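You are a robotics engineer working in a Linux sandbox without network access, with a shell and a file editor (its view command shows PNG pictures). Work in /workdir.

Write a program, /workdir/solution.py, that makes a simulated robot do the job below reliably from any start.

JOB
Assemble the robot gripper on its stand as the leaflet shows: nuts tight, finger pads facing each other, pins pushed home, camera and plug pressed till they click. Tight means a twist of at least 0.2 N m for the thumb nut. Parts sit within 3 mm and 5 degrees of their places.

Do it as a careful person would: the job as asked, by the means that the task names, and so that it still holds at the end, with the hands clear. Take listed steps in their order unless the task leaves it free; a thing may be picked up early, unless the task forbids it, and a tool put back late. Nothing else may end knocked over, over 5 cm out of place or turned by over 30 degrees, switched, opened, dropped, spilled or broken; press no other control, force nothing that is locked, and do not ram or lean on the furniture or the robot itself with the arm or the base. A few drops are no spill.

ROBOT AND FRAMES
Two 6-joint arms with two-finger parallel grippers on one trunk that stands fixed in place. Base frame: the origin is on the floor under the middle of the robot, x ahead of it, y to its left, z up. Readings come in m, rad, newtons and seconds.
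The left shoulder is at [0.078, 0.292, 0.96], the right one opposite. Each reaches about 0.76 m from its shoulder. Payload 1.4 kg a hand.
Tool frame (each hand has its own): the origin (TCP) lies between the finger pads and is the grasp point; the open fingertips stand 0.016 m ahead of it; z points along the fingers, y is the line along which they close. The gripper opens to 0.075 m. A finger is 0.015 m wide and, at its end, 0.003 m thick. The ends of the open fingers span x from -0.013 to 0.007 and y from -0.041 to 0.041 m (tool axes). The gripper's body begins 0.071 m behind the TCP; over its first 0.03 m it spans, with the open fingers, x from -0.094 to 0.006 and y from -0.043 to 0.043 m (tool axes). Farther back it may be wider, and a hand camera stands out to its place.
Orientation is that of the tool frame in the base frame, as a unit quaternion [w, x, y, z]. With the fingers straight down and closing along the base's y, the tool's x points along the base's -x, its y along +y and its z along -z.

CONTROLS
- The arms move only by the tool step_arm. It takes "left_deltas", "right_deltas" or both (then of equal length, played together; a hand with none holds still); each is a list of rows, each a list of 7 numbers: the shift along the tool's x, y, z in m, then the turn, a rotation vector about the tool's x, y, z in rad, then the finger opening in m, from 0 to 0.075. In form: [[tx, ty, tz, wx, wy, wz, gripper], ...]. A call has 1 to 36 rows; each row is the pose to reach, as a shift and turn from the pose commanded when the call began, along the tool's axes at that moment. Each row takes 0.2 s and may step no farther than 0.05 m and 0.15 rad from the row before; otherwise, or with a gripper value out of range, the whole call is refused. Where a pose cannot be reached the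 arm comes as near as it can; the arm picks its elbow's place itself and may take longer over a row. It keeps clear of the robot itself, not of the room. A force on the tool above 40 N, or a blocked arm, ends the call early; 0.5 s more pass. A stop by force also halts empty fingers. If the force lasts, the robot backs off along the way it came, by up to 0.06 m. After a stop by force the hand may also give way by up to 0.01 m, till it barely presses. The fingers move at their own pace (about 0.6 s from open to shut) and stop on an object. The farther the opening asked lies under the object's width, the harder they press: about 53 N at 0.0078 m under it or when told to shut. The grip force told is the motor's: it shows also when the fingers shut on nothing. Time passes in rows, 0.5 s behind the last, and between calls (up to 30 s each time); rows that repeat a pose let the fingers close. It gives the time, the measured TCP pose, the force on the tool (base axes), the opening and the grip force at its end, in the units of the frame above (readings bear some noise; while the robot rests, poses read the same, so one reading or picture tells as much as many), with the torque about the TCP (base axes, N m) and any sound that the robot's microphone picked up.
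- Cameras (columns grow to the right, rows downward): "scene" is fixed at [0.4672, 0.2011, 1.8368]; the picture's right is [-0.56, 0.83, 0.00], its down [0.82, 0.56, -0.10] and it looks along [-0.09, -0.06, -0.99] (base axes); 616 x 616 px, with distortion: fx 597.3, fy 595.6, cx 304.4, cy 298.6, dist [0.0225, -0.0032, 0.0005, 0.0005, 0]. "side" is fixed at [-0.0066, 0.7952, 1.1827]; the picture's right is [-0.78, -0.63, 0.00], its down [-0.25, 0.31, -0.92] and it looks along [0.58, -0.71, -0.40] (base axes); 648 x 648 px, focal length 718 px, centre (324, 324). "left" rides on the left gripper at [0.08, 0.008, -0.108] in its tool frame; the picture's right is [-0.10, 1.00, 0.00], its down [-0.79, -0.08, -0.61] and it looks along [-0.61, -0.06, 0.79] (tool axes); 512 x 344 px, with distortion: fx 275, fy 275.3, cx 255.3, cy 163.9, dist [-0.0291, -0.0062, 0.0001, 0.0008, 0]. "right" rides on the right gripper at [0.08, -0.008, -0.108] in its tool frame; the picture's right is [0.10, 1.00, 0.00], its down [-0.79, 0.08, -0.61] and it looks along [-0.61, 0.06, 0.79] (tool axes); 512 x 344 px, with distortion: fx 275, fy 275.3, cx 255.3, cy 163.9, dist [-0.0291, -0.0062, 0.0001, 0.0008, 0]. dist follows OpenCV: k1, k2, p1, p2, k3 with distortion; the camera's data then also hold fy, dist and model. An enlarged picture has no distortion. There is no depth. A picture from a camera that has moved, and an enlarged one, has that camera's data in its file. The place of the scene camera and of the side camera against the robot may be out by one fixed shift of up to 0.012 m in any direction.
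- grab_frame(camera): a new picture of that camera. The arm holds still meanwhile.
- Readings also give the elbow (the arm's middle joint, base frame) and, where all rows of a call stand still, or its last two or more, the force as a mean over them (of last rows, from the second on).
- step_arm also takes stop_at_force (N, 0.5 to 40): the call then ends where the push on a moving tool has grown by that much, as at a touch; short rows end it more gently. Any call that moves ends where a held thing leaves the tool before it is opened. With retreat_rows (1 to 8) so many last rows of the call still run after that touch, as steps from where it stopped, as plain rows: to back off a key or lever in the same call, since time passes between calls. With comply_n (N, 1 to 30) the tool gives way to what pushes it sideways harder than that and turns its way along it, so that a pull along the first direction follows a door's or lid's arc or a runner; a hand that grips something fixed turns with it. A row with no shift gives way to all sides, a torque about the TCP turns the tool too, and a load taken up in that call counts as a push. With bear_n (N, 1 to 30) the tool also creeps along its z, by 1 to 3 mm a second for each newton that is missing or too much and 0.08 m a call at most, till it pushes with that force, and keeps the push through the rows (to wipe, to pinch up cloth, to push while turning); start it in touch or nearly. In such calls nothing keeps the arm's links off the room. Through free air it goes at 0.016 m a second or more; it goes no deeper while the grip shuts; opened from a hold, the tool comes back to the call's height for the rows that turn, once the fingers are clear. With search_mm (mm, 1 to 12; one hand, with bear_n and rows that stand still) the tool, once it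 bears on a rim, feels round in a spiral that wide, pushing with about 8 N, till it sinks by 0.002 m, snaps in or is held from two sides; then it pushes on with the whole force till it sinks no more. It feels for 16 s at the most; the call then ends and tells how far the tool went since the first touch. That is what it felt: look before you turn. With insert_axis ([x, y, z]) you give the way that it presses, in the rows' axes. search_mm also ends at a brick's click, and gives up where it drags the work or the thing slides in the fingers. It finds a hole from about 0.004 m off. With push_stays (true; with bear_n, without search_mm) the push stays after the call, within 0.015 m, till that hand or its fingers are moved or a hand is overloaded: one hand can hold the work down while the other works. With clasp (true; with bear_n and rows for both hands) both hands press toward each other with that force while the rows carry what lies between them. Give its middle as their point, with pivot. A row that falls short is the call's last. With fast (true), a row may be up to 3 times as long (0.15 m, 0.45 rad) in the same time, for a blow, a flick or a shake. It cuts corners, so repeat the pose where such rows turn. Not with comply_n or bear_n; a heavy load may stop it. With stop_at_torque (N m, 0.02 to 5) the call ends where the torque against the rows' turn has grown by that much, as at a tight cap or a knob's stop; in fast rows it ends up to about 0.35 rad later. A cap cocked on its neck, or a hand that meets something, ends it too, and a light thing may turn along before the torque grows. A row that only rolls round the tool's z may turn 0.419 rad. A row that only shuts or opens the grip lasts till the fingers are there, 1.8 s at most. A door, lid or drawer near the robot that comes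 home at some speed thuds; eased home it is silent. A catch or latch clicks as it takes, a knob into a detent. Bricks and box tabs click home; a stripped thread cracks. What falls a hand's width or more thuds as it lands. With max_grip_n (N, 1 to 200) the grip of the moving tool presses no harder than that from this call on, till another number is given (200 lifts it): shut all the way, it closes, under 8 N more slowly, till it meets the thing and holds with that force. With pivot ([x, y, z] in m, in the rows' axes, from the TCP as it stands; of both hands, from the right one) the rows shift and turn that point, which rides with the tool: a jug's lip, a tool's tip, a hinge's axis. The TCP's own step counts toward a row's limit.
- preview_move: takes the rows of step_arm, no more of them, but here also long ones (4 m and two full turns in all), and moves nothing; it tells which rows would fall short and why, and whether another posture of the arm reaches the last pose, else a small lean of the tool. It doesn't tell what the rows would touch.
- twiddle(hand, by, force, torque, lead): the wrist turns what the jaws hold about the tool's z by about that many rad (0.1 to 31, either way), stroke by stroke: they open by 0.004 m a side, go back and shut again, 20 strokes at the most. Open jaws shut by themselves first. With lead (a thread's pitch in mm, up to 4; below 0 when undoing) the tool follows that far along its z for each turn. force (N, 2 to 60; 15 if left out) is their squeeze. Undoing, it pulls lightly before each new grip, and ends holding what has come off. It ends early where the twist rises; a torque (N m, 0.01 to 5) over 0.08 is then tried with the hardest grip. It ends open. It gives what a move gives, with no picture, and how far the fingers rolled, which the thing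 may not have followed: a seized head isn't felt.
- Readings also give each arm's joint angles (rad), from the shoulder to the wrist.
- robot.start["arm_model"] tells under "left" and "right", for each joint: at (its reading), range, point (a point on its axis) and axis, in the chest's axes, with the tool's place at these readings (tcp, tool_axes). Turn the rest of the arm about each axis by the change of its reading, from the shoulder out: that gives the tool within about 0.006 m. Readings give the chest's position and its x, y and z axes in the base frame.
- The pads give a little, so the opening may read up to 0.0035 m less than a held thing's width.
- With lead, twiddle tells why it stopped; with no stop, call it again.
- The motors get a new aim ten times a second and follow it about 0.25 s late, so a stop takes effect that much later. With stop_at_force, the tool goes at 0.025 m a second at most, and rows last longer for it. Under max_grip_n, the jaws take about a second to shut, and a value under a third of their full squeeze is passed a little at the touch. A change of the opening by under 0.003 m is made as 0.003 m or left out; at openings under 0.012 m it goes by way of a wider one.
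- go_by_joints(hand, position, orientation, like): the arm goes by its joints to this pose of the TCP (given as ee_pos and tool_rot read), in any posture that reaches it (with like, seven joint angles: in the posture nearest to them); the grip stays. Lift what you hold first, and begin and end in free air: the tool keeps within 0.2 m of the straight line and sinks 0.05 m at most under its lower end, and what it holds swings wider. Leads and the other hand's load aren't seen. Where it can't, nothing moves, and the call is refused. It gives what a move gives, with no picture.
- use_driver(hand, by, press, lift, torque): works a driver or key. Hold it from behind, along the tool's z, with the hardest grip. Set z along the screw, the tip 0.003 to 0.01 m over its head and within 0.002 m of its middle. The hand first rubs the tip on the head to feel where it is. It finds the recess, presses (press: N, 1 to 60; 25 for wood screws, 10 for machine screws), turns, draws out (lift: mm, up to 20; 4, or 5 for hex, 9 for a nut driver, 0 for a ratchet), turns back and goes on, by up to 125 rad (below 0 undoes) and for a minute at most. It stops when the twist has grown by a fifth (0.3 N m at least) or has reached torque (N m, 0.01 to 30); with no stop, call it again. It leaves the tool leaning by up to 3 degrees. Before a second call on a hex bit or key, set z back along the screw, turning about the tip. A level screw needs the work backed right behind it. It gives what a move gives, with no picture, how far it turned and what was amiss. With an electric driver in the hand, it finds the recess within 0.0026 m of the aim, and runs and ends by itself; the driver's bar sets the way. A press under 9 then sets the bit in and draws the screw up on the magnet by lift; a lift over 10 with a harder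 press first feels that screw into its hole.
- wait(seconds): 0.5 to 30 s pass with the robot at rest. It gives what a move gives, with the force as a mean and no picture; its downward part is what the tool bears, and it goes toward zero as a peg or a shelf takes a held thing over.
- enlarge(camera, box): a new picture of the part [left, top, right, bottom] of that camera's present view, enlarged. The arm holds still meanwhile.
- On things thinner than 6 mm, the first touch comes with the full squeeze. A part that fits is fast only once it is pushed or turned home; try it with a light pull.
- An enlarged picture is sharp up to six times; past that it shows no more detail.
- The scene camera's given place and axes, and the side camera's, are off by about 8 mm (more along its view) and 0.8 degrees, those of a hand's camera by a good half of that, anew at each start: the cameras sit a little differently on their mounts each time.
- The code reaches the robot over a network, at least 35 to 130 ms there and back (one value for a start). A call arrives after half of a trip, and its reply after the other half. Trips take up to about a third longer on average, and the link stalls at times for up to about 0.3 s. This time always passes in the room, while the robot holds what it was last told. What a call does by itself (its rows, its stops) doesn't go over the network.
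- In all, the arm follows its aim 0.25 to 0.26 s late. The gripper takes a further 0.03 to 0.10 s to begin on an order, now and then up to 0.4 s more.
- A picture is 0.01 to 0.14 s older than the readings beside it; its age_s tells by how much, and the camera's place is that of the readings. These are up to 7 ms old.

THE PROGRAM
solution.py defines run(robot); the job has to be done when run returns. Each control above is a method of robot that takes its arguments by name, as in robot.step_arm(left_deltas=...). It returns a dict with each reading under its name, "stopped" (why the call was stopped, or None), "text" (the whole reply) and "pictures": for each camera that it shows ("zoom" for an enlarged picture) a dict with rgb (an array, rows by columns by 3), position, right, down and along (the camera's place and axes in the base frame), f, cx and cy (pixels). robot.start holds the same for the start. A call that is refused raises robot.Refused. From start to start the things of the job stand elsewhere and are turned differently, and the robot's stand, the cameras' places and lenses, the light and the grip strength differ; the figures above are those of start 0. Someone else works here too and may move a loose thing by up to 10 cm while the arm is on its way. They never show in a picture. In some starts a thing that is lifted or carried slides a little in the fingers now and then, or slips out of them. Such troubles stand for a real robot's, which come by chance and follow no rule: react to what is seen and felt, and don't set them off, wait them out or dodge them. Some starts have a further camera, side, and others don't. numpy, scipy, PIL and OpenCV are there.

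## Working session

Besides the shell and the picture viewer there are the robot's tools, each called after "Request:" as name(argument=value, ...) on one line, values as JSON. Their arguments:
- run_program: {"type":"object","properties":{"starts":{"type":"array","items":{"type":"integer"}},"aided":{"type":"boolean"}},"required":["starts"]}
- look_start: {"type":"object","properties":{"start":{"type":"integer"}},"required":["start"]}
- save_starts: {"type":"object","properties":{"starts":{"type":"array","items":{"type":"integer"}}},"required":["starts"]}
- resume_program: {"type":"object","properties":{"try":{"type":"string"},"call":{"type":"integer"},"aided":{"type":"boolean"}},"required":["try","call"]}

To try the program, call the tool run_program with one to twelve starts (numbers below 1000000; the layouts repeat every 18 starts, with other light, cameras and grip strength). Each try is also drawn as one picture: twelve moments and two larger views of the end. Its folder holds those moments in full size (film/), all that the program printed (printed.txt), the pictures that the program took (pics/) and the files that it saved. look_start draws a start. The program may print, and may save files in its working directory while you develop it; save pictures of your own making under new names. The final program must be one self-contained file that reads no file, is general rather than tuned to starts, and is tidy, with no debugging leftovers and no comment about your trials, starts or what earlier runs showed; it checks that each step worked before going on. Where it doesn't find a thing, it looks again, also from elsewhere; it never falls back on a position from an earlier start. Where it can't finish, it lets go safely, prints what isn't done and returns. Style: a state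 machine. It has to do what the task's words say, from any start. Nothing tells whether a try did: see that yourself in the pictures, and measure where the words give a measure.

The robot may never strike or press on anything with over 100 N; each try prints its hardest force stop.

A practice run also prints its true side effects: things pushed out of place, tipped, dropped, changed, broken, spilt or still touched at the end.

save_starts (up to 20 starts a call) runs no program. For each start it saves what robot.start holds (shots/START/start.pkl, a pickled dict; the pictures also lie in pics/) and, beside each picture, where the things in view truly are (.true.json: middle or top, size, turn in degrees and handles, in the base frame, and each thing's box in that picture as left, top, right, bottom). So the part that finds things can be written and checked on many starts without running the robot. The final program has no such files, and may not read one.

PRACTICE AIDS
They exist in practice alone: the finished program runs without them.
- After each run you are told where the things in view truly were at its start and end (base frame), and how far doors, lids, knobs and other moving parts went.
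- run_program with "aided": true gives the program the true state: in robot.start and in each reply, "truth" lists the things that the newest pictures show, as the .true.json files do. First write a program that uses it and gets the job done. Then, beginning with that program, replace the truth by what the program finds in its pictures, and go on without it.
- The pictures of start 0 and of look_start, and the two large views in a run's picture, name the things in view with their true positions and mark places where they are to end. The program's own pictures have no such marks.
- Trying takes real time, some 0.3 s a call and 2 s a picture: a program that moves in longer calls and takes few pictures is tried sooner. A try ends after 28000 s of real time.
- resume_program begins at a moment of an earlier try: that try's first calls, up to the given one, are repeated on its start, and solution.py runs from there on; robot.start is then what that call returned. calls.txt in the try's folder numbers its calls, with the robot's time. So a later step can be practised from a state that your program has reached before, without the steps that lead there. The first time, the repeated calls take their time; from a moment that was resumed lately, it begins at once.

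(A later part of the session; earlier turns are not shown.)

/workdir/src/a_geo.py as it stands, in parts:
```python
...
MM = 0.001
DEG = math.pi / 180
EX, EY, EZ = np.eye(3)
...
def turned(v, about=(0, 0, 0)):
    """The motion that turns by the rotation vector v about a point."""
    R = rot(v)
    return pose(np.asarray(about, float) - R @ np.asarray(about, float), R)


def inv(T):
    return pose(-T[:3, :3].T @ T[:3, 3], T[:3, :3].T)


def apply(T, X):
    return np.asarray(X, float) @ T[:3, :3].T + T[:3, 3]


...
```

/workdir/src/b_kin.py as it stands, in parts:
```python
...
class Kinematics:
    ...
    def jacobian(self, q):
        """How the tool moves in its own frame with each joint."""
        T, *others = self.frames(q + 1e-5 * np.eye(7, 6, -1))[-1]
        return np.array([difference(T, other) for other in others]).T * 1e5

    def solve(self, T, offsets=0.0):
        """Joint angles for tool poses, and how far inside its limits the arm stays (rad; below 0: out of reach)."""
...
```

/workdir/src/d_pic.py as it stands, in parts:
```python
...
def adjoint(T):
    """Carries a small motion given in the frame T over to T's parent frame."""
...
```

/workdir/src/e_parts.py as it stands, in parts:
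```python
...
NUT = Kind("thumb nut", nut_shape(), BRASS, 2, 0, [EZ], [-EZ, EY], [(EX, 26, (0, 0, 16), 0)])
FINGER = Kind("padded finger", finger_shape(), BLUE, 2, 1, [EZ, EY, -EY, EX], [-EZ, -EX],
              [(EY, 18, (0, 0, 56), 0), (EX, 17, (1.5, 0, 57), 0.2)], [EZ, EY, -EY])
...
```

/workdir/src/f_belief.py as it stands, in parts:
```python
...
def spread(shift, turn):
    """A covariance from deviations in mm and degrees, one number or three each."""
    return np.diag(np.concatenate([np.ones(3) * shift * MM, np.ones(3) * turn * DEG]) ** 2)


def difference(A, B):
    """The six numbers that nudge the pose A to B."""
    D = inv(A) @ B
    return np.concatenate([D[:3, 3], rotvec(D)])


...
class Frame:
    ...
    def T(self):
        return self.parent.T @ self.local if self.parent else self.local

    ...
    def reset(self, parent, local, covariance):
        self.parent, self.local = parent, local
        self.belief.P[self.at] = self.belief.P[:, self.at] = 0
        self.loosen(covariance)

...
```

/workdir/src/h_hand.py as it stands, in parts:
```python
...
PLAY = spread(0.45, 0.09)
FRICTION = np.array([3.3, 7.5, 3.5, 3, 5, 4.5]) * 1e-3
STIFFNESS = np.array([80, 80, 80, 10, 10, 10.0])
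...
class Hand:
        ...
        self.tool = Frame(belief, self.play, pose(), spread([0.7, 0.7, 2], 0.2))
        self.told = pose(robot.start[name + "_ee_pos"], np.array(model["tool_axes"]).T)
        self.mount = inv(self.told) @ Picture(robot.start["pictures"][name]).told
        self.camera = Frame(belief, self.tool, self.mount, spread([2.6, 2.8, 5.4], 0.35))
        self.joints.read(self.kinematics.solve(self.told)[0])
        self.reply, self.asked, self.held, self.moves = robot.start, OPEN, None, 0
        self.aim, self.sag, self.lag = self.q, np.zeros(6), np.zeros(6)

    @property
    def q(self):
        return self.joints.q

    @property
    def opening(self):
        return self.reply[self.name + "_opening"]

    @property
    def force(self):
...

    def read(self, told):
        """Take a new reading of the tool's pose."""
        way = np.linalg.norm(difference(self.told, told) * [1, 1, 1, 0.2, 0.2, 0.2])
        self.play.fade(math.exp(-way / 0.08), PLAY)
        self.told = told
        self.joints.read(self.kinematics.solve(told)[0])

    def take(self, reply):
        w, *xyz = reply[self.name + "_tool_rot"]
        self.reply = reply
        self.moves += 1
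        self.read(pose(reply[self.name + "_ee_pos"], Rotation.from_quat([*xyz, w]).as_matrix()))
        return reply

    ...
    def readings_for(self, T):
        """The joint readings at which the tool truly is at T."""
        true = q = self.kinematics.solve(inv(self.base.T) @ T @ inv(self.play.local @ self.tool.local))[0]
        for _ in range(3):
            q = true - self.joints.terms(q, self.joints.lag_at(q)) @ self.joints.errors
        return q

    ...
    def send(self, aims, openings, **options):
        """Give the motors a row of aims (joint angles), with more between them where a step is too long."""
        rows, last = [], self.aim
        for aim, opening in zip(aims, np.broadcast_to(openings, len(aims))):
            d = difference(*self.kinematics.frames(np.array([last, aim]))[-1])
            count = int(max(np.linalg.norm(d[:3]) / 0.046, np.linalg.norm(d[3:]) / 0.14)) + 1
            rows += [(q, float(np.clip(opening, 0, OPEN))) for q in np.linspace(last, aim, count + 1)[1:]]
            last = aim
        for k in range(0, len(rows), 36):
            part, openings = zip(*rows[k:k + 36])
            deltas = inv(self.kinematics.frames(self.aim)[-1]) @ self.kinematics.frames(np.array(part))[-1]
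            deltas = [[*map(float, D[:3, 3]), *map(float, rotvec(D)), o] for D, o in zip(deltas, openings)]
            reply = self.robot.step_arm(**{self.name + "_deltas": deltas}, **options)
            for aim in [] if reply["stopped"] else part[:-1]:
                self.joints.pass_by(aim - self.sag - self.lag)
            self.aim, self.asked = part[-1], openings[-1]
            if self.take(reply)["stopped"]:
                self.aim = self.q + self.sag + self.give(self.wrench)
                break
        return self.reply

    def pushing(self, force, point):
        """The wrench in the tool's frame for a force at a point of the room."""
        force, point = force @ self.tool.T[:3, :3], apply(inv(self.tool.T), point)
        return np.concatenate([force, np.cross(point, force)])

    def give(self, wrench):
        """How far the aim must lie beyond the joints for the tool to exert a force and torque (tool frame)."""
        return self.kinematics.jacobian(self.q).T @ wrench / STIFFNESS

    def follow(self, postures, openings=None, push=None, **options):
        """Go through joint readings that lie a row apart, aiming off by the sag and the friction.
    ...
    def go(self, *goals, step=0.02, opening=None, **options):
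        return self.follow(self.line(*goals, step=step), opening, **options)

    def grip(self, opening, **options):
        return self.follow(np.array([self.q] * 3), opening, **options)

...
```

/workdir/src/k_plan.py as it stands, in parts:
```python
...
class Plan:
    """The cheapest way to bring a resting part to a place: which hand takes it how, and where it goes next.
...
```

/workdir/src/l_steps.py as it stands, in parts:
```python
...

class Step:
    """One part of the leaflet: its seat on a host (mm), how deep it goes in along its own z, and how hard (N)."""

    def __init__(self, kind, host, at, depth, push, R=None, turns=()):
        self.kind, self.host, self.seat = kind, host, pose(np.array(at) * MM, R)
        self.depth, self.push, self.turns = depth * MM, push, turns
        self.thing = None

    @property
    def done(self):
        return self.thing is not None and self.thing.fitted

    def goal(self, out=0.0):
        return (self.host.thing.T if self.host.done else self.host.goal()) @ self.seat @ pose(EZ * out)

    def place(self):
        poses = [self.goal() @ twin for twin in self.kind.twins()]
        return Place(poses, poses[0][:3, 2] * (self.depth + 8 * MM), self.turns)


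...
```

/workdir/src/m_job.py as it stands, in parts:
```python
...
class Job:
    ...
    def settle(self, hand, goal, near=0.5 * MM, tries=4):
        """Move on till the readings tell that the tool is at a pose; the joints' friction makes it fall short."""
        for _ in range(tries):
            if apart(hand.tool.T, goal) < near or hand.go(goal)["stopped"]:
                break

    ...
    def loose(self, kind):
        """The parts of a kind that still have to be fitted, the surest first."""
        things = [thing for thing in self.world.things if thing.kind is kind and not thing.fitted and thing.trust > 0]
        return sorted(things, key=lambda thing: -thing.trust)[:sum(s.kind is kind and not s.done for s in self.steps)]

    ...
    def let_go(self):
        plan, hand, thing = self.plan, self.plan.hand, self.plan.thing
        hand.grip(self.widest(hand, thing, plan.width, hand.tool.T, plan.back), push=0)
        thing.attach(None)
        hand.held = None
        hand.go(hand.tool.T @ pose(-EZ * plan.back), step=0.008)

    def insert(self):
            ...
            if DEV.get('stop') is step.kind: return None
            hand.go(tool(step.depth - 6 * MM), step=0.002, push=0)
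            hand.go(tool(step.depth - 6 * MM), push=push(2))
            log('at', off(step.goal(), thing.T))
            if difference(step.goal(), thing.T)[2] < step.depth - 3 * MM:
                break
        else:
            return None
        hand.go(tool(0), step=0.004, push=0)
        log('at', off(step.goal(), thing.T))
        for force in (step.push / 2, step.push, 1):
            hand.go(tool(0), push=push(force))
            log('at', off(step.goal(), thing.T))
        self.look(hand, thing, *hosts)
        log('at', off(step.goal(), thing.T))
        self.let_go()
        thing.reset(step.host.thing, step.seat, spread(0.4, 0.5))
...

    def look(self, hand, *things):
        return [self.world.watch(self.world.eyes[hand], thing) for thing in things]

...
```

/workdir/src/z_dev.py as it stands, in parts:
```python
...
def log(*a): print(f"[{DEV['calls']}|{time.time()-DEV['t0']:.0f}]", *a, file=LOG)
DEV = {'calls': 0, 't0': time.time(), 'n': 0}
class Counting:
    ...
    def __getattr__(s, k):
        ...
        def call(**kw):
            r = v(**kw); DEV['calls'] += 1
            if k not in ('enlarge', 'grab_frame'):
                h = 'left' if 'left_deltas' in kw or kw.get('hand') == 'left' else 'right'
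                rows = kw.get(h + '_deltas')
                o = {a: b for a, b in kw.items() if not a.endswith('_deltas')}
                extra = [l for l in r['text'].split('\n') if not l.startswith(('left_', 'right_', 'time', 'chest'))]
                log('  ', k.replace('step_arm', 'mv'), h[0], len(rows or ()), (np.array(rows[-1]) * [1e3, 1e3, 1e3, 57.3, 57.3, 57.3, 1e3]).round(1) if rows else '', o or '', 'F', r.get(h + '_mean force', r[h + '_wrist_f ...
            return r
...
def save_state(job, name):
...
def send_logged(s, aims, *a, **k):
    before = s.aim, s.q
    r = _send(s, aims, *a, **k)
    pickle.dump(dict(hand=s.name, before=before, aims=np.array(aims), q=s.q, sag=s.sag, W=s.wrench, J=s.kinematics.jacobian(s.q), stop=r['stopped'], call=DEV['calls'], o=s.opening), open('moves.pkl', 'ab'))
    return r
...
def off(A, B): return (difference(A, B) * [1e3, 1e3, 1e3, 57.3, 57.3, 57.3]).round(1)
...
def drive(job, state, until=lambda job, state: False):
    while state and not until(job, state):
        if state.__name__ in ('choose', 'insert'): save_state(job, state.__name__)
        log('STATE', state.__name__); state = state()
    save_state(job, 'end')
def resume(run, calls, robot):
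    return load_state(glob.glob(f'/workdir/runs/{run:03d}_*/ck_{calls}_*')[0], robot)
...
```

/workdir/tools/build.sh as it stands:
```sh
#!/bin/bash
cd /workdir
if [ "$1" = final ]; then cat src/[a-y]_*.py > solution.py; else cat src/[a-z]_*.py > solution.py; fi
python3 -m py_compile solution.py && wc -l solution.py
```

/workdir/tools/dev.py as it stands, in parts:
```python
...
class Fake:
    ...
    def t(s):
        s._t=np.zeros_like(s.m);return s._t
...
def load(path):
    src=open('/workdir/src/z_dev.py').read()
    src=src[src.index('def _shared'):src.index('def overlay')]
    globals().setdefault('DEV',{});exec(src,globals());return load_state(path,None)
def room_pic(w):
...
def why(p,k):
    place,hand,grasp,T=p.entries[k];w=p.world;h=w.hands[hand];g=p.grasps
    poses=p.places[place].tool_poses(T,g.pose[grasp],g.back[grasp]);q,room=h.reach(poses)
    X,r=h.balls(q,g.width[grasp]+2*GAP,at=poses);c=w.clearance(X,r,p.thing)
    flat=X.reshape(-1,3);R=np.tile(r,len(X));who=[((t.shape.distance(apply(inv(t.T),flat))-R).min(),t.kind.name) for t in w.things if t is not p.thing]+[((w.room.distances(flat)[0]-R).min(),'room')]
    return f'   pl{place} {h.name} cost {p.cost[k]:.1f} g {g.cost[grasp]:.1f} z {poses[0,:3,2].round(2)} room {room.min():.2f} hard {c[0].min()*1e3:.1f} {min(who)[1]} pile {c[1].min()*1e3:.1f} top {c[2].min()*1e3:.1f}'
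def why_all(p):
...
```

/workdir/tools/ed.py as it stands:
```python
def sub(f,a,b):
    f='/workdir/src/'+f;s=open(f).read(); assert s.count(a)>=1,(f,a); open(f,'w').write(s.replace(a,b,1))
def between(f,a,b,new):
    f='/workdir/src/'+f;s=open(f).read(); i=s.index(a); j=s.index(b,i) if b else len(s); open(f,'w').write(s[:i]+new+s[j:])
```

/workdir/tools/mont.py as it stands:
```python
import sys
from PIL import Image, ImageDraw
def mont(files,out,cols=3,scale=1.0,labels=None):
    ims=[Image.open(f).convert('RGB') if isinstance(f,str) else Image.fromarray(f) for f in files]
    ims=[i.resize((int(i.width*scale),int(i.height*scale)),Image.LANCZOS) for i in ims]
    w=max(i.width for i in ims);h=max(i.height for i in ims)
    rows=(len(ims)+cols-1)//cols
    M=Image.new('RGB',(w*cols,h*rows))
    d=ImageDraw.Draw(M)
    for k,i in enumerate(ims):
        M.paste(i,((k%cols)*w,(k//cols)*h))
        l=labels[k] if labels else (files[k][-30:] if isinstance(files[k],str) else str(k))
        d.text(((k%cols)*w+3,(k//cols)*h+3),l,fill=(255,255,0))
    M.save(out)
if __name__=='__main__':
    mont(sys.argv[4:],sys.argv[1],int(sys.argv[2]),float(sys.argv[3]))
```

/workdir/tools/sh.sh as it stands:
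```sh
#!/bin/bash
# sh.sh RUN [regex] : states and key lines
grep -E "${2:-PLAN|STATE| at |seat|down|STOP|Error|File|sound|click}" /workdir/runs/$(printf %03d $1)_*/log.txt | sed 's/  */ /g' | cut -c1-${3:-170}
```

```bash
cd /workdir && tools/sh.sh 18 | head -30; tools/sh.sh 18 ' mv ' | sed -n '1,4p;24,30p'
```

```text
[371|149] at [ 0.3 -1. 9.3 0. 0. 0.1]
[372|150] at [-1. -0.8 7.7 -0.3 0.2 0.1]
[373|151] at [-1.4 -0.4 5.9 -0.2 0.3 0.4]
[375|152] at [-0.7 -0.3 6.4 -0.2 0.2 0.3]
[376|154] at [ -2.1 -1.1 4.9 -0.4 -0.1 -45.1]
[386|163] regrip at [ 0. 0.1 6. -0.1 0.2 45.8]
[387|167] at [ -0.3 -1.9 4.5 -0.3 -1.2 -45.6]
[396|177] regrip at [ 0.2 0.2 5.6 -0.5 0.4 45.8]
[397|181] at [ -0.3 -1.6 4.4 -0.1 -1.4 -45.2]
[403|187] regrip at [ 0.1 0. 5.4 -0.1 -0.2 45.9]
[404|192] at [ -0.8 -1.3 4.5 -0.2 -1.5 -44.9]
[410|199] regrip at [ 0. -0.2 5.2 -0.4 0.2 45.9]
[411|204] at [ -0.9 -1.5 4.5 -0.1 -1.6 -44.8]
[417|212] regrip at [ 0. -0.8 5.4 -0. -0.2 45.7]
[418|216] at [ -0.8 -1.6 4. -0.2 -1.5 -44.8]
[424|223] regrip at [-0.1 -0.2 4.8 -0.2 0.1 45.6]
[425|228] at [ -0.4 -1.3 3.8 -0.2 -1.5 -45.2]
[431|235] regrip at [ 0.1 0. 4.4 -0.3 0.2 45.8]
[432|240] at [ -0.2 -1.7 3.4 -0.3 -1.5 -44.7]
[442|250] regrip at [ 0. 0.4 4.1 -0.4 0.4 46.3]
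[371|149] mv l 4 [11.9 -0.9 4.5 0.4 -0. -1.4 0. ] F [-2.7, 0.5, 0.5] M [0.0, 0.0, -0.01] o 24.7 
[372|150] mv l 1 [ 9.3 -3.6 0.7 0.5 1.7 -0.8 0. ] F [4.0, -1.6, -0.9] M [0.03, 0.07, 0.04] o 24.7 
[373|151] mv l 1 [ 7. -8.9 2.1 0.8 1.5 -1.2 0. ] F [3.1, 0.4, 2.1] M [0.07, 0.25, -0.07] o 24.7 
[376|154] mv l 8 [-1.2 6.2 1.4 34.8 -1.5 29.6 0. ] F [-3.6, -1.9, 1.3] M [0.22, 0.21, 0.06] o 24.6 
[400|185] mv l 16 [ -5.1 -3.4 0.5 -70.9 3.8 -55.7 36. ] F [-0.9, 0.0, -0.9] M [-0.03, -0.05, -0.03] o 35.5 
[401|186] mv l 3 [0. 0. 0. 0. 0. 0. 0.] F [-0.31, 0.09, -0.5] M [0.08, -0.08, 0.01] o 24.6 
[404|192] mv l 16 [20.2 2.6 -1.5 73.4 -0.5 53.1 0. ] F [-2.2, -1.6, 0.3] M [0.22, 0.26, 0.08] o 24.6 
[405|193] mv l 1 [-9.4 17.8 -8.7 -2.8 1.2 4.2 0. ] F [-3.6, 0.6, -0.1] M [-0.15, 0.12, 0.03] o 24.6 
[406|194] mv l 3 [ 0.8 -1.3 -0.2 -0.6 -1.1 -0.5 36. ] F [-1.45, -0.45, -0.19] M [0.0, 0.01, 0.04] o 35.6 
[407|196] mv l 16 [ -5.6 -2.8 1.2 -70.7 4.5 -55.9 36. ] F [-0.1, 0.4, -1.0] M [0.01, -0.02, -0.05] o 35.6 
[408|198] mv l 3 [0. 0. 0. 0. 0. 0. 0.] F [-0.45, 0.22, -0.12] M [-0.02, -0.1, 0.03] o 24.6 
```

```bash
cd /workdir && export OMP_NUM_THREADS=1 OPENBLAS_NUM_THREADS=1 && python3 - <<'EOF'
import sys;sys.path.insert(0,'tools')
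from ed import *
sub('h_hand.py','[3.3, 7.5, 3.5, 3, 5, 4.5]','[2.2, 7, 3, 3, 3.5, 2.8]')
sub('z_dev.py',"round(r[h + '_opening'] * 1e3, 1),","round(r[h + '_opening'] * 1e3, 1), r[h + '_grasp_force'],")
EOF
tools/build.sh
cat > exp.py <<'EOF'
job=resume(17,370,robot);w=job.world
plan,step=job.plan,job.step;h,t=plan.hand,plan.thing
G=inv(t.local)
tool=lambda out,a=0: step.goal(out)@turned(EZ*a)@G
push=lambda F: h.pushing(-F*EZ,t.T[:3,3])
h.go(tool(6*MM),step=0.002,push=0);h.go(tool(6*MM),push=push(2));log('at',off(step.goal(),t.T))
def twist(): return (adjoint(G).T@np.zeros(6), (adjoint(inv(G)).T@h.wrench)[5])[1]
h.go(tool(6*MM,-0.4),tool(6*MM,-0.8),push=push(2))
z=6*MM;tight=0
for k in range(32):
    A=np.linspace(-0.8,0.8,13)
    ang=[A[0]]*2+list(A[1:])+[A[-1]]*2+list(A[::-1][1:])+[A[0]]*2
    op=[0.036]*14+[0.0228]*16
    h.follow(np.array([h.readings_for(tool(z,a)) for a in ang]),op,push=0)
    z=max(z-0.25*MM,0);log('at',k,off(step.goal(),t.T),'twist',round(twist(),2))
    tight+=twist()<-0.25
    if tight>=3: break
save_state(job,'tight')
EOF
```

```text
2159 solution.py
```

Request:
resume_program(try="017_start0", call=370)

```text
start 0: the program ran to its end; ended at 491 s after 35 calls; force stops 0; side effects: grip nut0 is still touched; picture: runs/019_start0/film.png
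truly, at the start (base frame, m): spacer plate middle [0.4, 0.417, 0.726], turned -7.0 degrees; camera bracket middle [0.389, -0.04, 0.725], turned 3.0 degrees; gripper body middle [0.431, 0.262, 0.753], turned -99.0 degrees; padded finger middle [0.411, 0.126, 0.754], turned 141.0 degrees; lock pin middle [0.564, -0.01, 0.727], turned -71.0 degrees; padded finger middle [0.692, 0.403, 0.754], turned 162.0 degrees; lock pin middle [0.562, -0.069, 0.727], turned -103.0 degrees; thumb nut middle [0.362, 0.255, 0.733], turned -11.0 degrees; thumb nut middle [0.557, -0.13, 0.733], turned 170.0 degrees; wrist camera middle [0.551, 0.172, 0.736], turned -168.0 degrees; link plug middle [0.507, -0.204, 0.727], turned 125.0 degrees; stem middle [0.38, -0.335, 0.744], turned -90.0 degrees; pop shield middle [0.5, -0.309, 0.812], turned -90.0 degrees; cast foot middle [0.459, -0.44, 0.735], turned -90.0 degrees; shock cradle middle [0.39, -0.255, 0.74], turned -90.0 degrees; microphone body middle [0.385, -0.645, 0.755], turned -90.0 degrees
truly, at the end (base frame, m): spacer plate middle [0.485, 0.11, 0.768], turned 90.0 degrees; camera bracket middle [0.458, 0.11, 0.779], turned -90.0 degrees; gripper body middle [0.485, 0.11, 0.817], turned -90.0 degrees; padded finger middle [0.339, 0.055, 0.754], turned 31.0 degrees; lock pin middle [0.564, -0.01, 0.727], turned -71.0 degrees; padded finger middle [0.692, 0.403, 0.754], turned 162.0 degrees; lock pin middle [0.562, -0.069, 0.727], turned -103.0 degrees; thumb nut middle [0.485, 0.167, 0.805], turned -123.0 degrees; thumb nut middle [0.557, -0.13, 0.733], turned 170.0 degrees; wrist camera middle [0.335, 0.173, 0.736], turned -179.0 degrees; link plug middle [0.507, -0.204, 0.727], turned 125.0 degrees; leaflet middle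 [0.669, 0.11, 0.867], turned -90.0 degrees; shock cradle middle [0.39, -0.255, 0.74], turned -90.0 degrees; stem middle [0.38, -0.335, 0.744], turned -90.0 degrees; battery middle [0.5, -0.243, 0.749], turned -90.0 degrees; pop shield middle [0.5, -0.309, 0.812], turned -90.0 degrees
```

```bash
cd /workdir && tools/sh.sh 19 | tail -14; tools/sh.sh 19 ' mv ' | tail -4
```

```text
[392|205] at 18 [ 2.5 -1.3 4.6 -0. -0.9 -45.6] twist -0.02
[393|221] at 19 [ 2.7 -1.5 3.7 -0. -1. -45.6] twist -0.08
[394|234] at 20 [ 3.2 -1.5 4.3 0.1 -1.2 -45.4] twist 0.01
[395|249] at 21 [ 2.4 -1.5 3.4 -0.1 -0.9 -45.8] twist -0.05
[396|261] at 22 [ 2. -0.8 3.7 0.2 -0.9 -45.5] twist -0.02
[397|272] at 23 [ 8.1 -3.3 3.6 -0.2 -1.9 -45.9] twist -0.13
[398|283] at 24 [ 7.3 -2.5 4.8 0.6 -2.2 -45.5] twist -0.07
[399|291] at 25 [ 7.4 -3. 3. 0.2 -1.9 -45.5] twist -0.07
[400|303] at 26 [ 7.5 -2.8 4.8 0.2 -2. -45.7] twist -0.05
[401|315] at 27 [ 8. -3.1 5.2 0. -2.3 -45.6] twist -0.0
[402|327] at 28 [ 8. -3. 5.2 0.1 -2.2 -45.3] twist -0.04
[403|337] at 29 [ 8.1 -2.9 5.1 0. -2.3 -45.6] twist -0.01
[404|349] at 30 [ 8. -3.1 3.7 -0. -2.2 -45.5] twist -0.0
[405|361] at 31 [ 7.9 -3.5 3.9 -0.1 -2.2 -45.6] twist -0.1
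[402|327] mv l 30 [ 0. -0. 0. 0. -0. -0. 22.8] F [-4.77, -1.81, 0.12] M [-0.03, 0.04, 0.03] o 24.4 10.7 
[403|337] mv l 30 [ 0. -0. 0. 0. -0. -0. 22.8] F [-2.03, -1.32, 0.45] M [-0.04, 0.13, 0.0] o 24.2 10.8 
[404|349] mv l 30 [ 0. -0. 0. 0. -0. -0. 22.8] F [-4.56, -1.86, 0.09] M [-0.05, 0.0, -0.01] o 24.2 10.6 
[405|361] mv l 30 [ 0. -0. 0. 0. -0. -0. 22.8] F [-4.92, -1.99, 0.47] M [-0.05, -0.06, 0.09] o 24.2 11.5 
```

```bash
cd /workdir && cat > exp.py <<'EOF'
job=resume(17,370,robot);w=job.world;DEV['calls']=395
plan,step=job.plan,job.step;h,t=plan.hand,plan.thing
h.take(robot.start);h.aim=h.q+h.sag
G=inv(t.local)
tool=lambda out,a=0: step.goal(out)@turned(EZ*a)@G
def twist(): return (adjoint(G).T@np.zeros(6), (adjoint(inv(G)).T@h.wrench)[5])[1]
z=1*MM
for k in range(3):
    h.grip(0.036,push=0);h.go(*[tool(z,a) for a in np.linspace(-0.8,0.8,9)[1:]]);job.settle(h,tool(z,0.8),0.8*MM);h.grip(0,push=0)
    for a in np.linspace(0.8,-0.8,9)[1:]:
        q=h.readings_for(tool(z,a))
        h.follow(np.array([(q+h.q)/2,q,q,q]),push=0)
        W=np.linalg.solve(h.kinematics.jacobian(h.q).T,STIFFNESS*(h.aim-h.q-h.sag-h.lag))
        log('at',k,round(a/DEG),off(step.goal(),t.T),'twist',round(twist(),2),round((adjoint(inv(G)).T@W)[5],2))
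EOF
```

```text
(no output)
```

Request:
resume_program(try="019_start0", call=395)

```text
start 0: the program ran to its end; ended at 474 s after 38 calls; force stops 0; side effects: grip nut0 is still touched; picture: runs/020_start0/film.png
truly, at the start (base frame, m): spacer plate middle [0.4, 0.417, 0.726], turned -7.0 degrees; camera bracket middle [0.389, -0.04, 0.725], turned 3.0 degrees; gripper body middle [0.431, 0.262, 0.753], turned -99.0 degrees; padded finger middle [0.411, 0.126, 0.754], turned 141.0 degrees; lock pin middle [0.564, -0.01, 0.727], turned -71.0 degrees; padded finger middle [0.692, 0.403, 0.754], turned 162.0 degrees; lock pin middle [0.562, -0.069, 0.727], turned -103.0 degrees; thumb nut middle [0.362, 0.255, 0.733], turned -11.0 degrees; thumb nut middle [0.557, -0.13, 0.733], turned 170.0 degrees; wrist camera middle [0.551, 0.172, 0.736], turned -168.0 degrees; link plug middle [0.507, -0.204, 0.727], turned 125.0 degrees; stem middle [0.38, -0.335, 0.744], turned -90.0 degrees; pop shield middle [0.5, -0.309, 0.812], turned -90.0 degrees; cast foot middle [0.459, -0.44, 0.735], turned -90.0 degrees; shock cradle middle [0.39, -0.255, 0.74], turned -90.0 degrees; microphone body middle [0.385, -0.645, 0.755], turned -90.0 degrees
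truly, at the end (base frame, m): spacer plate middle [0.485, 0.11, 0.768], turned 90.0 degrees; camera bracket middle [0.458, 0.11, 0.779], turned -90.0 degrees; gripper body middle [0.485, 0.11, 0.817], turned -90.0 degrees; padded finger middle [0.339, 0.055, 0.754], turned 31.0 degrees; lock pin middle [0.564, -0.01, 0.727], turned -71.0 degrees; padded finger middle [0.692, 0.403, 0.754], turned 162.0 degrees; lock pin middle [0.562, -0.069, 0.727], turned -103.0 degrees; thumb nut middle [0.485, 0.167, 0.805], turned -148.0 degrees; thumb nut middle [0.557, -0.13, 0.733], turned 170.0 degrees; wrist camera middle [0.335, 0.173, 0.736], turned -179.0 degrees; link plug middle [0.507, -0.204, 0.727], turned 125.0 degrees; leaflet middle [0.669, 0.11, 0.867], turned -90.0 degrees; shock cradle middle [0.39, -0.255, 0.74], turned -90.0 degrees; stem middle [0.38, -0.335, 0.744], turned -90.0 degrees; pop shield middle [0.5, -0.309, 0.812], turned -90.0 degrees; battery middle [0.5, -0.243, 0.749], turned -90.0 degrees
```

```bash
cd /workdir && tools/sh.sh 20 | tail -22; tools/sh.sh 20 ' mv ' | tail -2
```

```text
[402|270] at 0 11 [-1.6 0.7 0.7 -0.2 0.3 12.3] twist -0.01 -0.17
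[403|275] at 0 0 [-1.4 0.3 0.5 -0.1 0.4 0.3] twist 0.04 0.09
[404|279] at 0 -11 [ -1.9 0.8 0.6 -0.2 0.6 -10.8] twist 0.01 -0.28
[405|283] at 0 -23 [ -1.7 0.8 0.6 -0.1 0.6 -22.4] twist 0.01 -0.64
[406|287] at 0 -34 [ -2. 0.5 0.4 -0.3 0.7 -33.8] twist -0.04 -1.23
[407|290] at 0 -46 [ -0.9 -1.2 0.3 -0.5 0.6 -45.7] twist -0.03 -1.13
[414|301] at 1 34 [-0.6 -0.3 0.6 -0.1 0.1 34.6] twist -0.01 -0.09
[415|304] at 1 23 [-1.1 -0. 0.7 -0.1 0.2 23.3] twist -0.05 -0.13
[416|309] at 1 11 [-1.7 0. 0.7 -0.3 0.4 12.2] twist -0.05 -0.13
[417|312] at 1 0 [-1.9 0.6 0.6 -0.1 0.3 1. ] twist -0.03 -0.76
[418|316] at 1 -11 [ -1.9 0.4 0.6 -0.3 0.5 -10.5] twist -0.05 -1.04
[419|319] at 1 -23 [ -2.3 0.5 0.3 -0.3 0.7 -22. ] twist -0.03 -1.35
[420|321] at 1 -34 [ -1.8 -0.1 0.5 -0.6 0.6 -33.3] twist -0.11 -2.19
[421|325] at 1 -46 [ -0.5 -1.1 0.1 -0.8 0.1 -44.2] twist -0.22 -4.96
[426|336] at 2 34 [-2.5 -0.4 0.4 -0.6 -0.1 36.4] twist -0.29 -0.62
[427|339] at 2 23 [-2.8 -0.5 0.7 -0.3 0.5 24. ] twist -0.13 -0.35
[428|342] at 2 11 [-2.5 0.7 0.8 -0.8 0.4 14.1] twist -0.37 -0.99
[429|345] at 2 0 [-3.3 -0.7 0.8 -0.7 0.7 1.4] twist -0.14 -0.55
[430|348] at 2 -11 [ -2.6 0.5 0.7 -0.5 0.8 -10.8] twist -0.1 0.45
[431|352] at 2 -23 [ -3.2 0.4 0.6 -0.9 1. -21.9] twist -0.21 -0.16
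[432|355] at 2 -34 [ -4.3 0.3 0.6 -0.9 1.4 -33.6] twist -0.1 -0.59
[433|359] at 2 -46 [ -1.3 -1.1 0.7 -0.9 0.5 -44.9] twist -0.19 -2.63
[432|355] mv l 4 [-0. 0.7 0.2 8.6 -0.3 7. 0. ] F [-4.25, -2.01, 0.13] M [0.21, -0.08, 0.1] o 25.0 52.7 
[433|359] mv l 4 [-2.6 -0.4 3.8 9. -0.2 7.3 0. ] F [-5.61, -0.64, 0.2] M [-0.06, -0.2, 0.18] o 24.6 53.2 
```

```bash
cd /workdir && cat > exp.py <<'EOF'
job=resume(17,370,robot);w=job.world;DEV['calls']=395
plan,step=job.plan,job.step;h,t=plan.hand,plan.thing
h.take(robot.start);h.aim=h.q+h.sag
G=inv(t.local)
tool=lambda out,a=0: step.goal(out)@turned(EZ*a)@G
def twist(): return (adjoint(G).T@np.zeros(6), (adjoint(inv(G)).T@h.wrench)[5])[1]
z=1*MM
for k,M in enumerate((0.15,0.25,0.25,0.35,0.45,0.6,0.8)):
    h.grip(0.036,push=0);a0=difference(step.goal(),t.T)[5];h.go(*[tool(z,a) for a in np.linspace(a0,0.8,9)[1:]]);job.settle(h,tool(z,0.8),0.8*MM);h.grip(0,push=0)
    h.follow(np.array([h.readings_for(tool(z,a)) for a in np.linspace(0.8,-0.8,13)[1:]]),push=0,stop_at_torque=M)
    log('at',k,M,off(step.goal(),t.T),'twist',round(twist(),2))
EOF
```

```text
(no output)
```

Request:
resume_program(try="019_start0", call=395)

```text
start 0: the program ran to its end; ended at 493 s after 47 calls; force stops 0; side effects: grip nut0 is still touched; picture: runs/021_start0/film.png
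truly, at the start (base frame, m): spacer plate middle [0.4, 0.417, 0.726], turned -7.0 degrees; camera bracket middle [0.389, -0.04, 0.725], turned 3.0 degrees; gripper body middle [0.431, 0.262, 0.753], turned -99.0 degrees; padded finger middle [0.411, 0.126, 0.754], turned 141.0 degrees; lock pin middle [0.564, -0.01, 0.727], turned -71.0 degrees; padded finger middle [0.692, 0.403, 0.754], turned 162.0 degrees; lock pin middle [0.562, -0.069, 0.727], turned -103.0 degrees; thumb nut middle [0.362, 0.255, 0.733], turned -11.0 degrees; thumb nut middle [0.557, -0.13, 0.733], turned 170.0 degrees; wrist camera middle [0.551, 0.172, 0.736], turned -168.0 degrees; link plug middle [0.507, -0.204, 0.727], turned 125.0 degrees; stem middle [0.38, -0.335, 0.744], turned -90.0 degrees; pop shield middle [0.5, -0.309, 0.812], turned -90.0 degrees; cast foot middle [0.459, -0.44, 0.735], turned -90.0 degrees; shock cradle middle [0.39, -0.255, 0.74], turned -90.0 degrees; microphone body middle [0.385, -0.645, 0.755], turned -90.0 degrees
truly, at the end (base frame, m): spacer plate middle [0.485, 0.11, 0.768], turned 90.0 degrees; camera bracket middle [0.458, 0.11, 0.779], turned -90.0 degrees; gripper body middle [0.485, 0.11, 0.817], turned -90.0 degrees; padded finger middle [0.339, 0.055, 0.754], turned 31.0 degrees; lock pin middle [0.564, -0.01, 0.727], turned -71.0 degrees; padded finger middle [0.692, 0.403, 0.754], turned 162.0 degrees; lock pin middle [0.562, -0.069, 0.727], turned -103.0 degrees; thumb nut middle [0.485, 0.167, 0.805], turned -147.0 degrees; thumb nut middle [0.557, -0.13, 0.733], turned 170.0 degrees; wrist camera middle [0.335, 0.173, 0.736], turned -179.0 degrees; link plug middle [0.507, -0.204, 0.727], turned 125.0 degrees; leaflet middle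 [0.669, 0.11, 0.867], turned -90.0 degrees; shock cradle middle [0.39, -0.255, 0.74], turned -90.0 degrees; stem middle [0.38, -0.335, 0.744], turned -90.0 degrees; pop shield middle [0.5, -0.309, 0.812], turned -90.0 degrees; battery middle [0.5, -0.243, 0.749], turned -90.0 degrees
```

```bash
cd /workdir && tools/sh.sh 21 ' at |STOP' 330
```

```text
[403|29] at 0 0.15 [ -1.4 -0.8 -0.7 -0.6 0.2 -45.1] twist -0.06
[408|40] mv l 12 [-0.5 4.4 4.2 70.3 -1.8 57.1 0. ] {'stop_at_torque': 0.25} F [-0.1, -0.5, 1.1] M [0.22, -0.06, -0.04] o 24.5 53.1 STOP stopped in row 9 (left hand): the torque grew by the amount asked; the commanded pose is now the measured one stopped in row 9 (left hand): the torque grew by the amount asked; the commanded pos
[408|40] at 1 0.25 [ 0.3 0.6 1.1 0. 0. -12.7] twist 0.05
[413|48] mv l 12 [-1.6 6.7 -1.3 70.1 -0.8 56.5 0. ] {'stop_at_torque': 0.25} F [-1.3, 0.3, 2.5] M [-0.05, 0.02, -0.13] o 24.6 52.6 STOP stopped in row 3 (left hand): the torque grew by the amount asked; the commanded pose is now the measured one stopped in row 3 (left hand): the torque grew by the amount asked; the commanded pos
[413|48] at 2 0.25 [ 0.9 -0.1 0.7 -0.1 0.2 40.7] twist 0.13
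[421|69] mv l 12 [-6.5 3.3 -3.8 70.3 -1.2 56.7 0. ] {'stop_at_torque': 0.35} F [-1.7, 1.1, 2.6] M [0.16, 0.09, -0.09] o 24.5 53.0 STOP stopped in row 3 (left hand): the torque grew by the amount asked; the commanded pose is now the measured one stopped in row 3 (left hand): the torque grew by the amount asked; the commanded pose
[421|69] at 3 0.35 [ 2. 2.3 3.6 0.4 -0.7 33.2] twist 0.1
[426|79] mv l 12 [-7.5 6.8 -4.3 69.7 -1. 56.6 0. ] {'stop_at_torque': 0.45} F [-0.8, 0.5, 0.8] M [0.24, -0.05, -0.03] o 24.5 52.9 STOP stopped in row 4 (left hand): the torque grew by the amount asked; the commanded pose is now the measured one stopped in row 4 (left hand): the torque grew by the amount asked; the commanded pose
[426|79] at 4 0.45 [ 1.2 0.9 1.7 -0.4 -0.1 25.9] twist 0.04
[434|99] at 5 0.6 [ -4.7 -0.3 3.7 -1.5 1.4 -43.8] twist -0.3
[442|117] at 6 0.8 [ -3.7 -0.6 3.6 -1.2 1.4 -43.8] twist -0.31
```

```bash
cd /workdir && export OMP_NUM_THREADS=1 OPENBLAS_NUM_THREADS=1 && python3 - <<'EOF'
import sys;sys.path.insert(0,'tools')
from ed import *
sub('h_hand.py','self.aim = self.q + self.sag + self.give(self.wrench)','self.aim = self.q')
between('h_hand.py','    @property\n    def wrench','    def read(self, told)','')
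sub('z_dev.py','W=s.wrench,','W=np.r_[s.force @ s.told[:3, :3], 0, 0, 0],')
sub('z_dev.py',"if 'allow a turn' not in l)[:400]","if 'allow a turn' not in l and l != r['stopped'])[:300]")
between('m_job.py','''        hand.go(tool(0), step=0.004, push=0)''','    def look(self','''        if step.kind is NUT:
            return self.screw
        hand.go(tool(0), step=0.004, push=0)
        log('at', off(step.goal(), thing.T))
        for force in (step.push / 2, step.push, 1):
            hand.go(tool(0), push=push(force))
            log('at', off(step.goal(), thing.T))
        self.look(hand, thing, *hosts)
        log('at', off(step.goal(), thing.T))
        return self.check

    def screw(self):
        step, hand, thing = self.step, self.plan.hand, self.plan.thing
        grasp, height, (low, high), stops = inv(thing.local), THREAD, step.turns, 0

        def arc(end):
            begin = difference(step.goal(), hand.tool.T @ inv(grasp))[5]
            turns = np.linspace(begin, end, int(abs(end - begin) / 0.135) + 2)[1:]
            return np.array([hand.readings_for(step.goal(height) @ turned(EZ * a) @ grasp) for a in turns])

        hand.follow(arc(low), push=hand.pushing(-2 * EZ, thing.middle))
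        for _ in range(36):
            back = arc(high)
            hand.follow(np.vstack([[hand.q] * 2, back, [back[-1]] * 2]), [self.plan.width + 0.011] * (len(back) + 2) + [0, 0], push=0)
            stopped = hand.follow(arc(low), push=0, stop_at_torque=TIGHT)["stopped"]
            turn = high - difference(step.goal(), hand.tool.T @ inv(grasp))[5]
            height = max(height - PITCH * turn / (2 * math.pi), 0)
            log('at stroke', round(turn / DEG), bool(stopped), off(step.goal(height), thing.T))
            stops = stops + 1 if stopped else 0
            if stops > 1:
                break
        return self.check

    def check(self):
        step, hand, thing = self.step, self.plan.hand, self.plan.thing
        self.let_go()
        thing.reset(step.host.thing, step.seat, spread(0.4, 0.5))
        thing.fitted = True
        self.look(hand, step.host.thing, thing)
        log('seat', off(step.goal(), thing.T))
        return self.choose

''')
sub('l_steps.py','class Step:','THREAD, PITCH, TIGHT = 6.2 * MM, 1 * MM, 0.3\n\n\nclass Step:')
EOF
tools/build.sh
cat > exp.py <<'EOF'
job=resume(17,350,robot);w=job.world
DEV['rec']=1
drive(job,job.insert)
EOF
```

```text
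2185 solution.py
```

Request:
resume_program(try="017_start0", call=350)

```text
start 0: the program ran to its end; ended at 712 s after 224 calls; force stops 0; side effects: none; picture: runs/022_start0/film.png
truly, at the start (base frame, m): spacer plate middle [0.4, 0.417, 0.726], turned -7.0 degrees; camera bracket middle [0.389, -0.04, 0.725], turned 3.0 degrees; gripper body middle [0.431, 0.262, 0.753], turned -99.0 degrees; padded finger middle [0.411, 0.126, 0.754], turned 141.0 degrees; lock pin middle [0.564, -0.01, 0.727], turned -71.0 degrees; padded finger middle [0.692, 0.403, 0.754], turned 162.0 degrees; lock pin middle [0.562, -0.069, 0.727], turned -103.0 degrees; thumb nut middle [0.362, 0.255, 0.733], turned -11.0 degrees; thumb nut middle [0.557, -0.13, 0.733], turned 170.0 degrees; wrist camera middle [0.551, 0.172, 0.736], turned -168.0 degrees; link plug middle [0.507, -0.204, 0.727], turned 125.0 degrees; stem middle [0.38, -0.335, 0.744], turned -90.0 degrees; pop shield middle [0.5, -0.309, 0.812], turned -90.0 degrees; cast foot middle [0.459, -0.44, 0.735], turned -90.0 degrees; shock cradle middle [0.39, -0.255, 0.74], turned -90.0 degrees; microphone body middle [0.385, -0.645, 0.755], turned -90.0 degrees
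truly, at the end (base frame, m): spacer plate middle [0.485, 0.11, 0.768], turned 90.0 degrees; camera bracket middle [0.458, 0.11, 0.779], turned -90.0 degrees; gripper body middle [0.485, 0.11, 0.817], turned -90.0 degrees; padded finger middle [0.485, 0.125, 0.864], turned -90.0 degrees; lock pin middle [0.564, -0.01, 0.727], turned -71.0 degrees; padded finger middle [0.692, 0.403, 0.754], turned 162.0 degrees; lock pin middle [0.562, -0.069, 0.727], turned -103.0 degrees; thumb nut middle [0.485, 0.167, 0.805], turned -123.0 degrees; thumb nut middle [0.485, 0.053, 0.805], turned -134.0 degrees; wrist camera middle [0.335, 0.173, 0.736], turned -179.0 degrees; link plug middle [0.507, -0.204, 0.727], turned 125.0 degrees; leaflet middle [0.669, 0.11, 0.867], turned -90.0 degrees; shock cradle middle [0.39, -0.255, 0.74], turned -90.0 degrees; stem middle [0.38, -0.335, 0.744], turned -90.0 degrees; battery middle [0.5, -0.243, 0.749], turned -90.0 degrees; pop shield middle [0.5, -0.309, 0.812], turned -90.0 degrees
^^^^^^^^^^^^^^^^^^^^^^^^^^^^^^^
  File "<string>", line 3, in <module>
  File "solution.py", line 2176, in drive
    log('STATE', state.__name__); state = state()
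                                          ~~~~~^^
  File "solution.py", line 1964, in choose
    log('PLAN', self.plan.thing.kind.name, self.plan.hand.name, f'{self.plan.total:.1f}', self.plan.final, 'take', (self.plan.start @ self.plan.grasp)[:3, 2], 'leave', (self.plan.end @ self.plan.grasp)[:3, 2], self.plan.end[:3, 3])
                                           ^^^^^^^^^^^^^^
AttributeError: 'Plan' object has no attribute 'hand'
```

```bash
cd /workdir; tools/sh.sh 22 | grep -v 'stroke.*False' | cut -c1-150
```

```text
[350|155] STATE insert
[375|179] at [-0.4 -0.7 7. -0.1 0.3 0.2]
[375|179] STATE screw
[424|372] mv l 13 [ 4.8 7. 7.6 70.3 -2.7 56.8 0. ] {'stop_at_torque': 0.3} F [2.2, 1.3, 1.4] M [0.04, -0.06, -0.03] o 24.4 53.4 STOP stopped in row 10
[424|372] at stroke 63 True [ 3.8 1.3 4.4 0.4 -1. -17. ]
[426|378] mv l 13 [ 4.5 7. 7.6 70.2 -2.8 56.9 0. ] {'stop_at_torque': 0.3} F [-0.6, 1.0, 0.6] M [0.01, -0.04, -0.05] o 24.4 52.7 STOP stopped in row 3
[426|378] at stroke 4 True [ 2. 3.2 2.7 0.4 0. 41.5]
[426|378] STATE check
[430|381] seat [0. 0. 0. 0. 0. 0.]
[430|381] STATE choose
[430|385] PLAN thumb nut right 18.6 True take [ 0.598 -0.475 -0.645] leave [ 0.549 0.534 -0.643] [0.482 0.053 0.792]
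[430|385] STATE take
[455|404] STATE insert
[475|422] at [ 0.6 0.3 6.3 0. 0. -0.3]
[475|422] STATE screw
[524|652] mv r 12 [-3.3 8.9 11.5 69.6 2. 59.3 0. ] {'stop_at_torque': 0.3} F [-0.7, -0.8, 0.8] M [0.11, 0.08, -0.01] o 24.4 52.9 STOP stopped in row 8
[524|652] at stroke 50 True [-1. 1.8 5.1 0.9 0.2 -4. ]
[526|659] mv r 12 [-3.3 8.9 11.5 69.6 2. 59.3 0. ] {'stop_at_torque': 0.3} F [-3.5, -1.1, -0.7] M [-0.04, 0.11, -0.07] o 24.5 52.7 STOP stopped in row
[526|659] at stroke 3 True [-3.7 -0.3 6. 0. 0.9 42.9]
[526|659] STATE check
[530|663] seat [-0.1 0.3 0.6 0.2 0. -0. ]
[530|663] STATE choose
[530|663] PLAN padded finger left 0.0 True take [ 0.002 0.007 -1. ] leave [-0. -0. -1.] [0.483 0.127 0.83 ]
[530|663] STATE take
[546|680] STATE insert
[564|707] at [-0.3 -0.4 8.4 -0.3 0.3 0.1]
[565|709] at [ 0.5 -0.2 1.2 -0. 0. -0.1]
[566|711] at [-0.6 -0.7 -0.6 -0.2 0.3 0.1]
[567|712] at [-0.8 -0.7 -1.3 -0.2 0.3 -0.1]
[568|714] at [ 0.3 -1.2 0.2 -0. 0. -0.1]
[570|715] at [ 0. -0.1 0.1 -0. -0. -0.2]
[570|715] STATE check
[574|718] seat [ 0.1 -0.1 -0.2 0. -0.2 -0. ]
[574|718] STATE choose
 File "solution.py", line 2183, in run
 File "<string>", line 3, in <module>
 File "solution.py", line 2176, in drive
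 log('STATE', state.__name__); state = state()
 File "solution.py", line 1964, in choose
 log('PLAN', self.plan.thing.kind.name, self.plan.hand.name, f'{self.plan.total:.1f}', self.plan.final, 'take', (self.plan.start @ self.plan.grasp)[:3
AttributeError: 'Plan' object has no attribute 'hand'
```

```bash
cd /workdir && export OMP_NUM_THREADS=1 OPENBLAS_NUM_THREADS=1 && cat > /tmp/a.py <<'EOF'
exec(open('tools/dev.py').read())
job=load(glob.glob('runs/022*/ck_574*')[0]);w=job.world
step=job.steps[7];t=job.loose(FINGER)[0];print(t.middle,t.trust,w.room.low,w.room.high,apply(inv(w.room.T),t.middle))
p=Plan(w,t,step.place());why_all(p)
ids=[k for k,e in enumerate(p.entries) if e[0]==0]
for k in ids[::max(len(ids)//8,1)]: print(why(p,k))
mont([room_pic(w)],'v/a.png',1,1.2)
EOF
python3 /tmp/a.py
```

```text
[0.695 0.401 0.754] 0.03481638134226475 [-0.367 -0.185] [0.713 0.257] [-0.294  0.209  0.034]
  n 15 ok 0    pl0 left cost 1032.3 g 0.0 z [ 0.74 -0.23 -0.64] room 0.60 hard -26.0 room pile 148.0 top 40.9
  n 185 ok 185    pl1 left cost 0.0 g 0.0 z [-0.   -0.34 -0.94] room 0.32 hard 14.5 padded finger pile 98.3 top 152.2
   pl0 left cost 1032.9 g 1.1 z [ 0.83 -0.27 -0.49] room 0.91 hard -28.0 room pile 148.0 top 19.4
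   pl0 left cost 1032.7 g 0.7 z [ 0.83 -0.27 -0.49] room 0.90 hard -28.0 room pile 148.0 top 18.6
   pl0 left cost 1032.6 g 0.3 z [ 0.83 -0.27 -0.49] room 0.89 hard -28.0 room pile 148.0 top 17.6
   pl0 left cost 1032.4 g 0.0 z [ 0.83 -0.27 -0.49] room 0.87 hard -28.0 room pile 148.0 top 16.2
   pl0 left cost 1032.4 g 0.0 z [ 0.83 -0.27 -0.49] room 0.86 hard -28.0 room pile 148.0 top 14.7
   pl0 left cost 1032.8 g 1.1 z [ 0.74 -0.23 -0.64] room 0.65 hard -26.0 room pile 148.0 top 46.9
   pl0 left cost 1032.6 g 0.7 z [ 0.74 -0.23 -0.64] room 0.65 hard -26.0 room pile 148.0 top 46.0
   pl0 left cost 1032.4 g 0.3 z [ 0.74 -0.23 -0.64] room 0.63 hard -26.0 room pile 148.0 top 44.7
   pl0 left cost 1032.3 g 0.0 z [ 0.74 -0.23 -0.64] room 0.62 hard -26.0 room pile 148.0 top 42.8
   pl0 left cost 1032.3 g 0.0 z [ 0.74 -0.23 -0.64] room 0.60 hard -26.0 room pile 148.0 top 40.9
   pl0 left cost 1032.8 g 1.1 z [ 0.62 -0.19 -0.76] room 0.21 hard -20.0 room pile 148.0 top 49.8
   pl0 left cost 1032.6 g 0.7 z [ 0.62 -0.19 -0.76] room 0.20 hard -20.0 room pile 148.0 top 48.7
   pl0 left cost 1032.5 g 0.3 z [ 0.62 -0.19 -0.76] room 0.18 hard -20.0 room pile 148.0 top 47.2
   pl0 left cost 1032.4 g 0.0 z [ 0.62 -0.19 -0.76] room 0.16 hard -20.0 room pile 148.0 top 44.9
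   pl0 left cost 1032.6 g 0.0 z [ 0.62 -0.19 -0.76] room 0.13 hard -20.0 room pile 148.0 top 42.6
```

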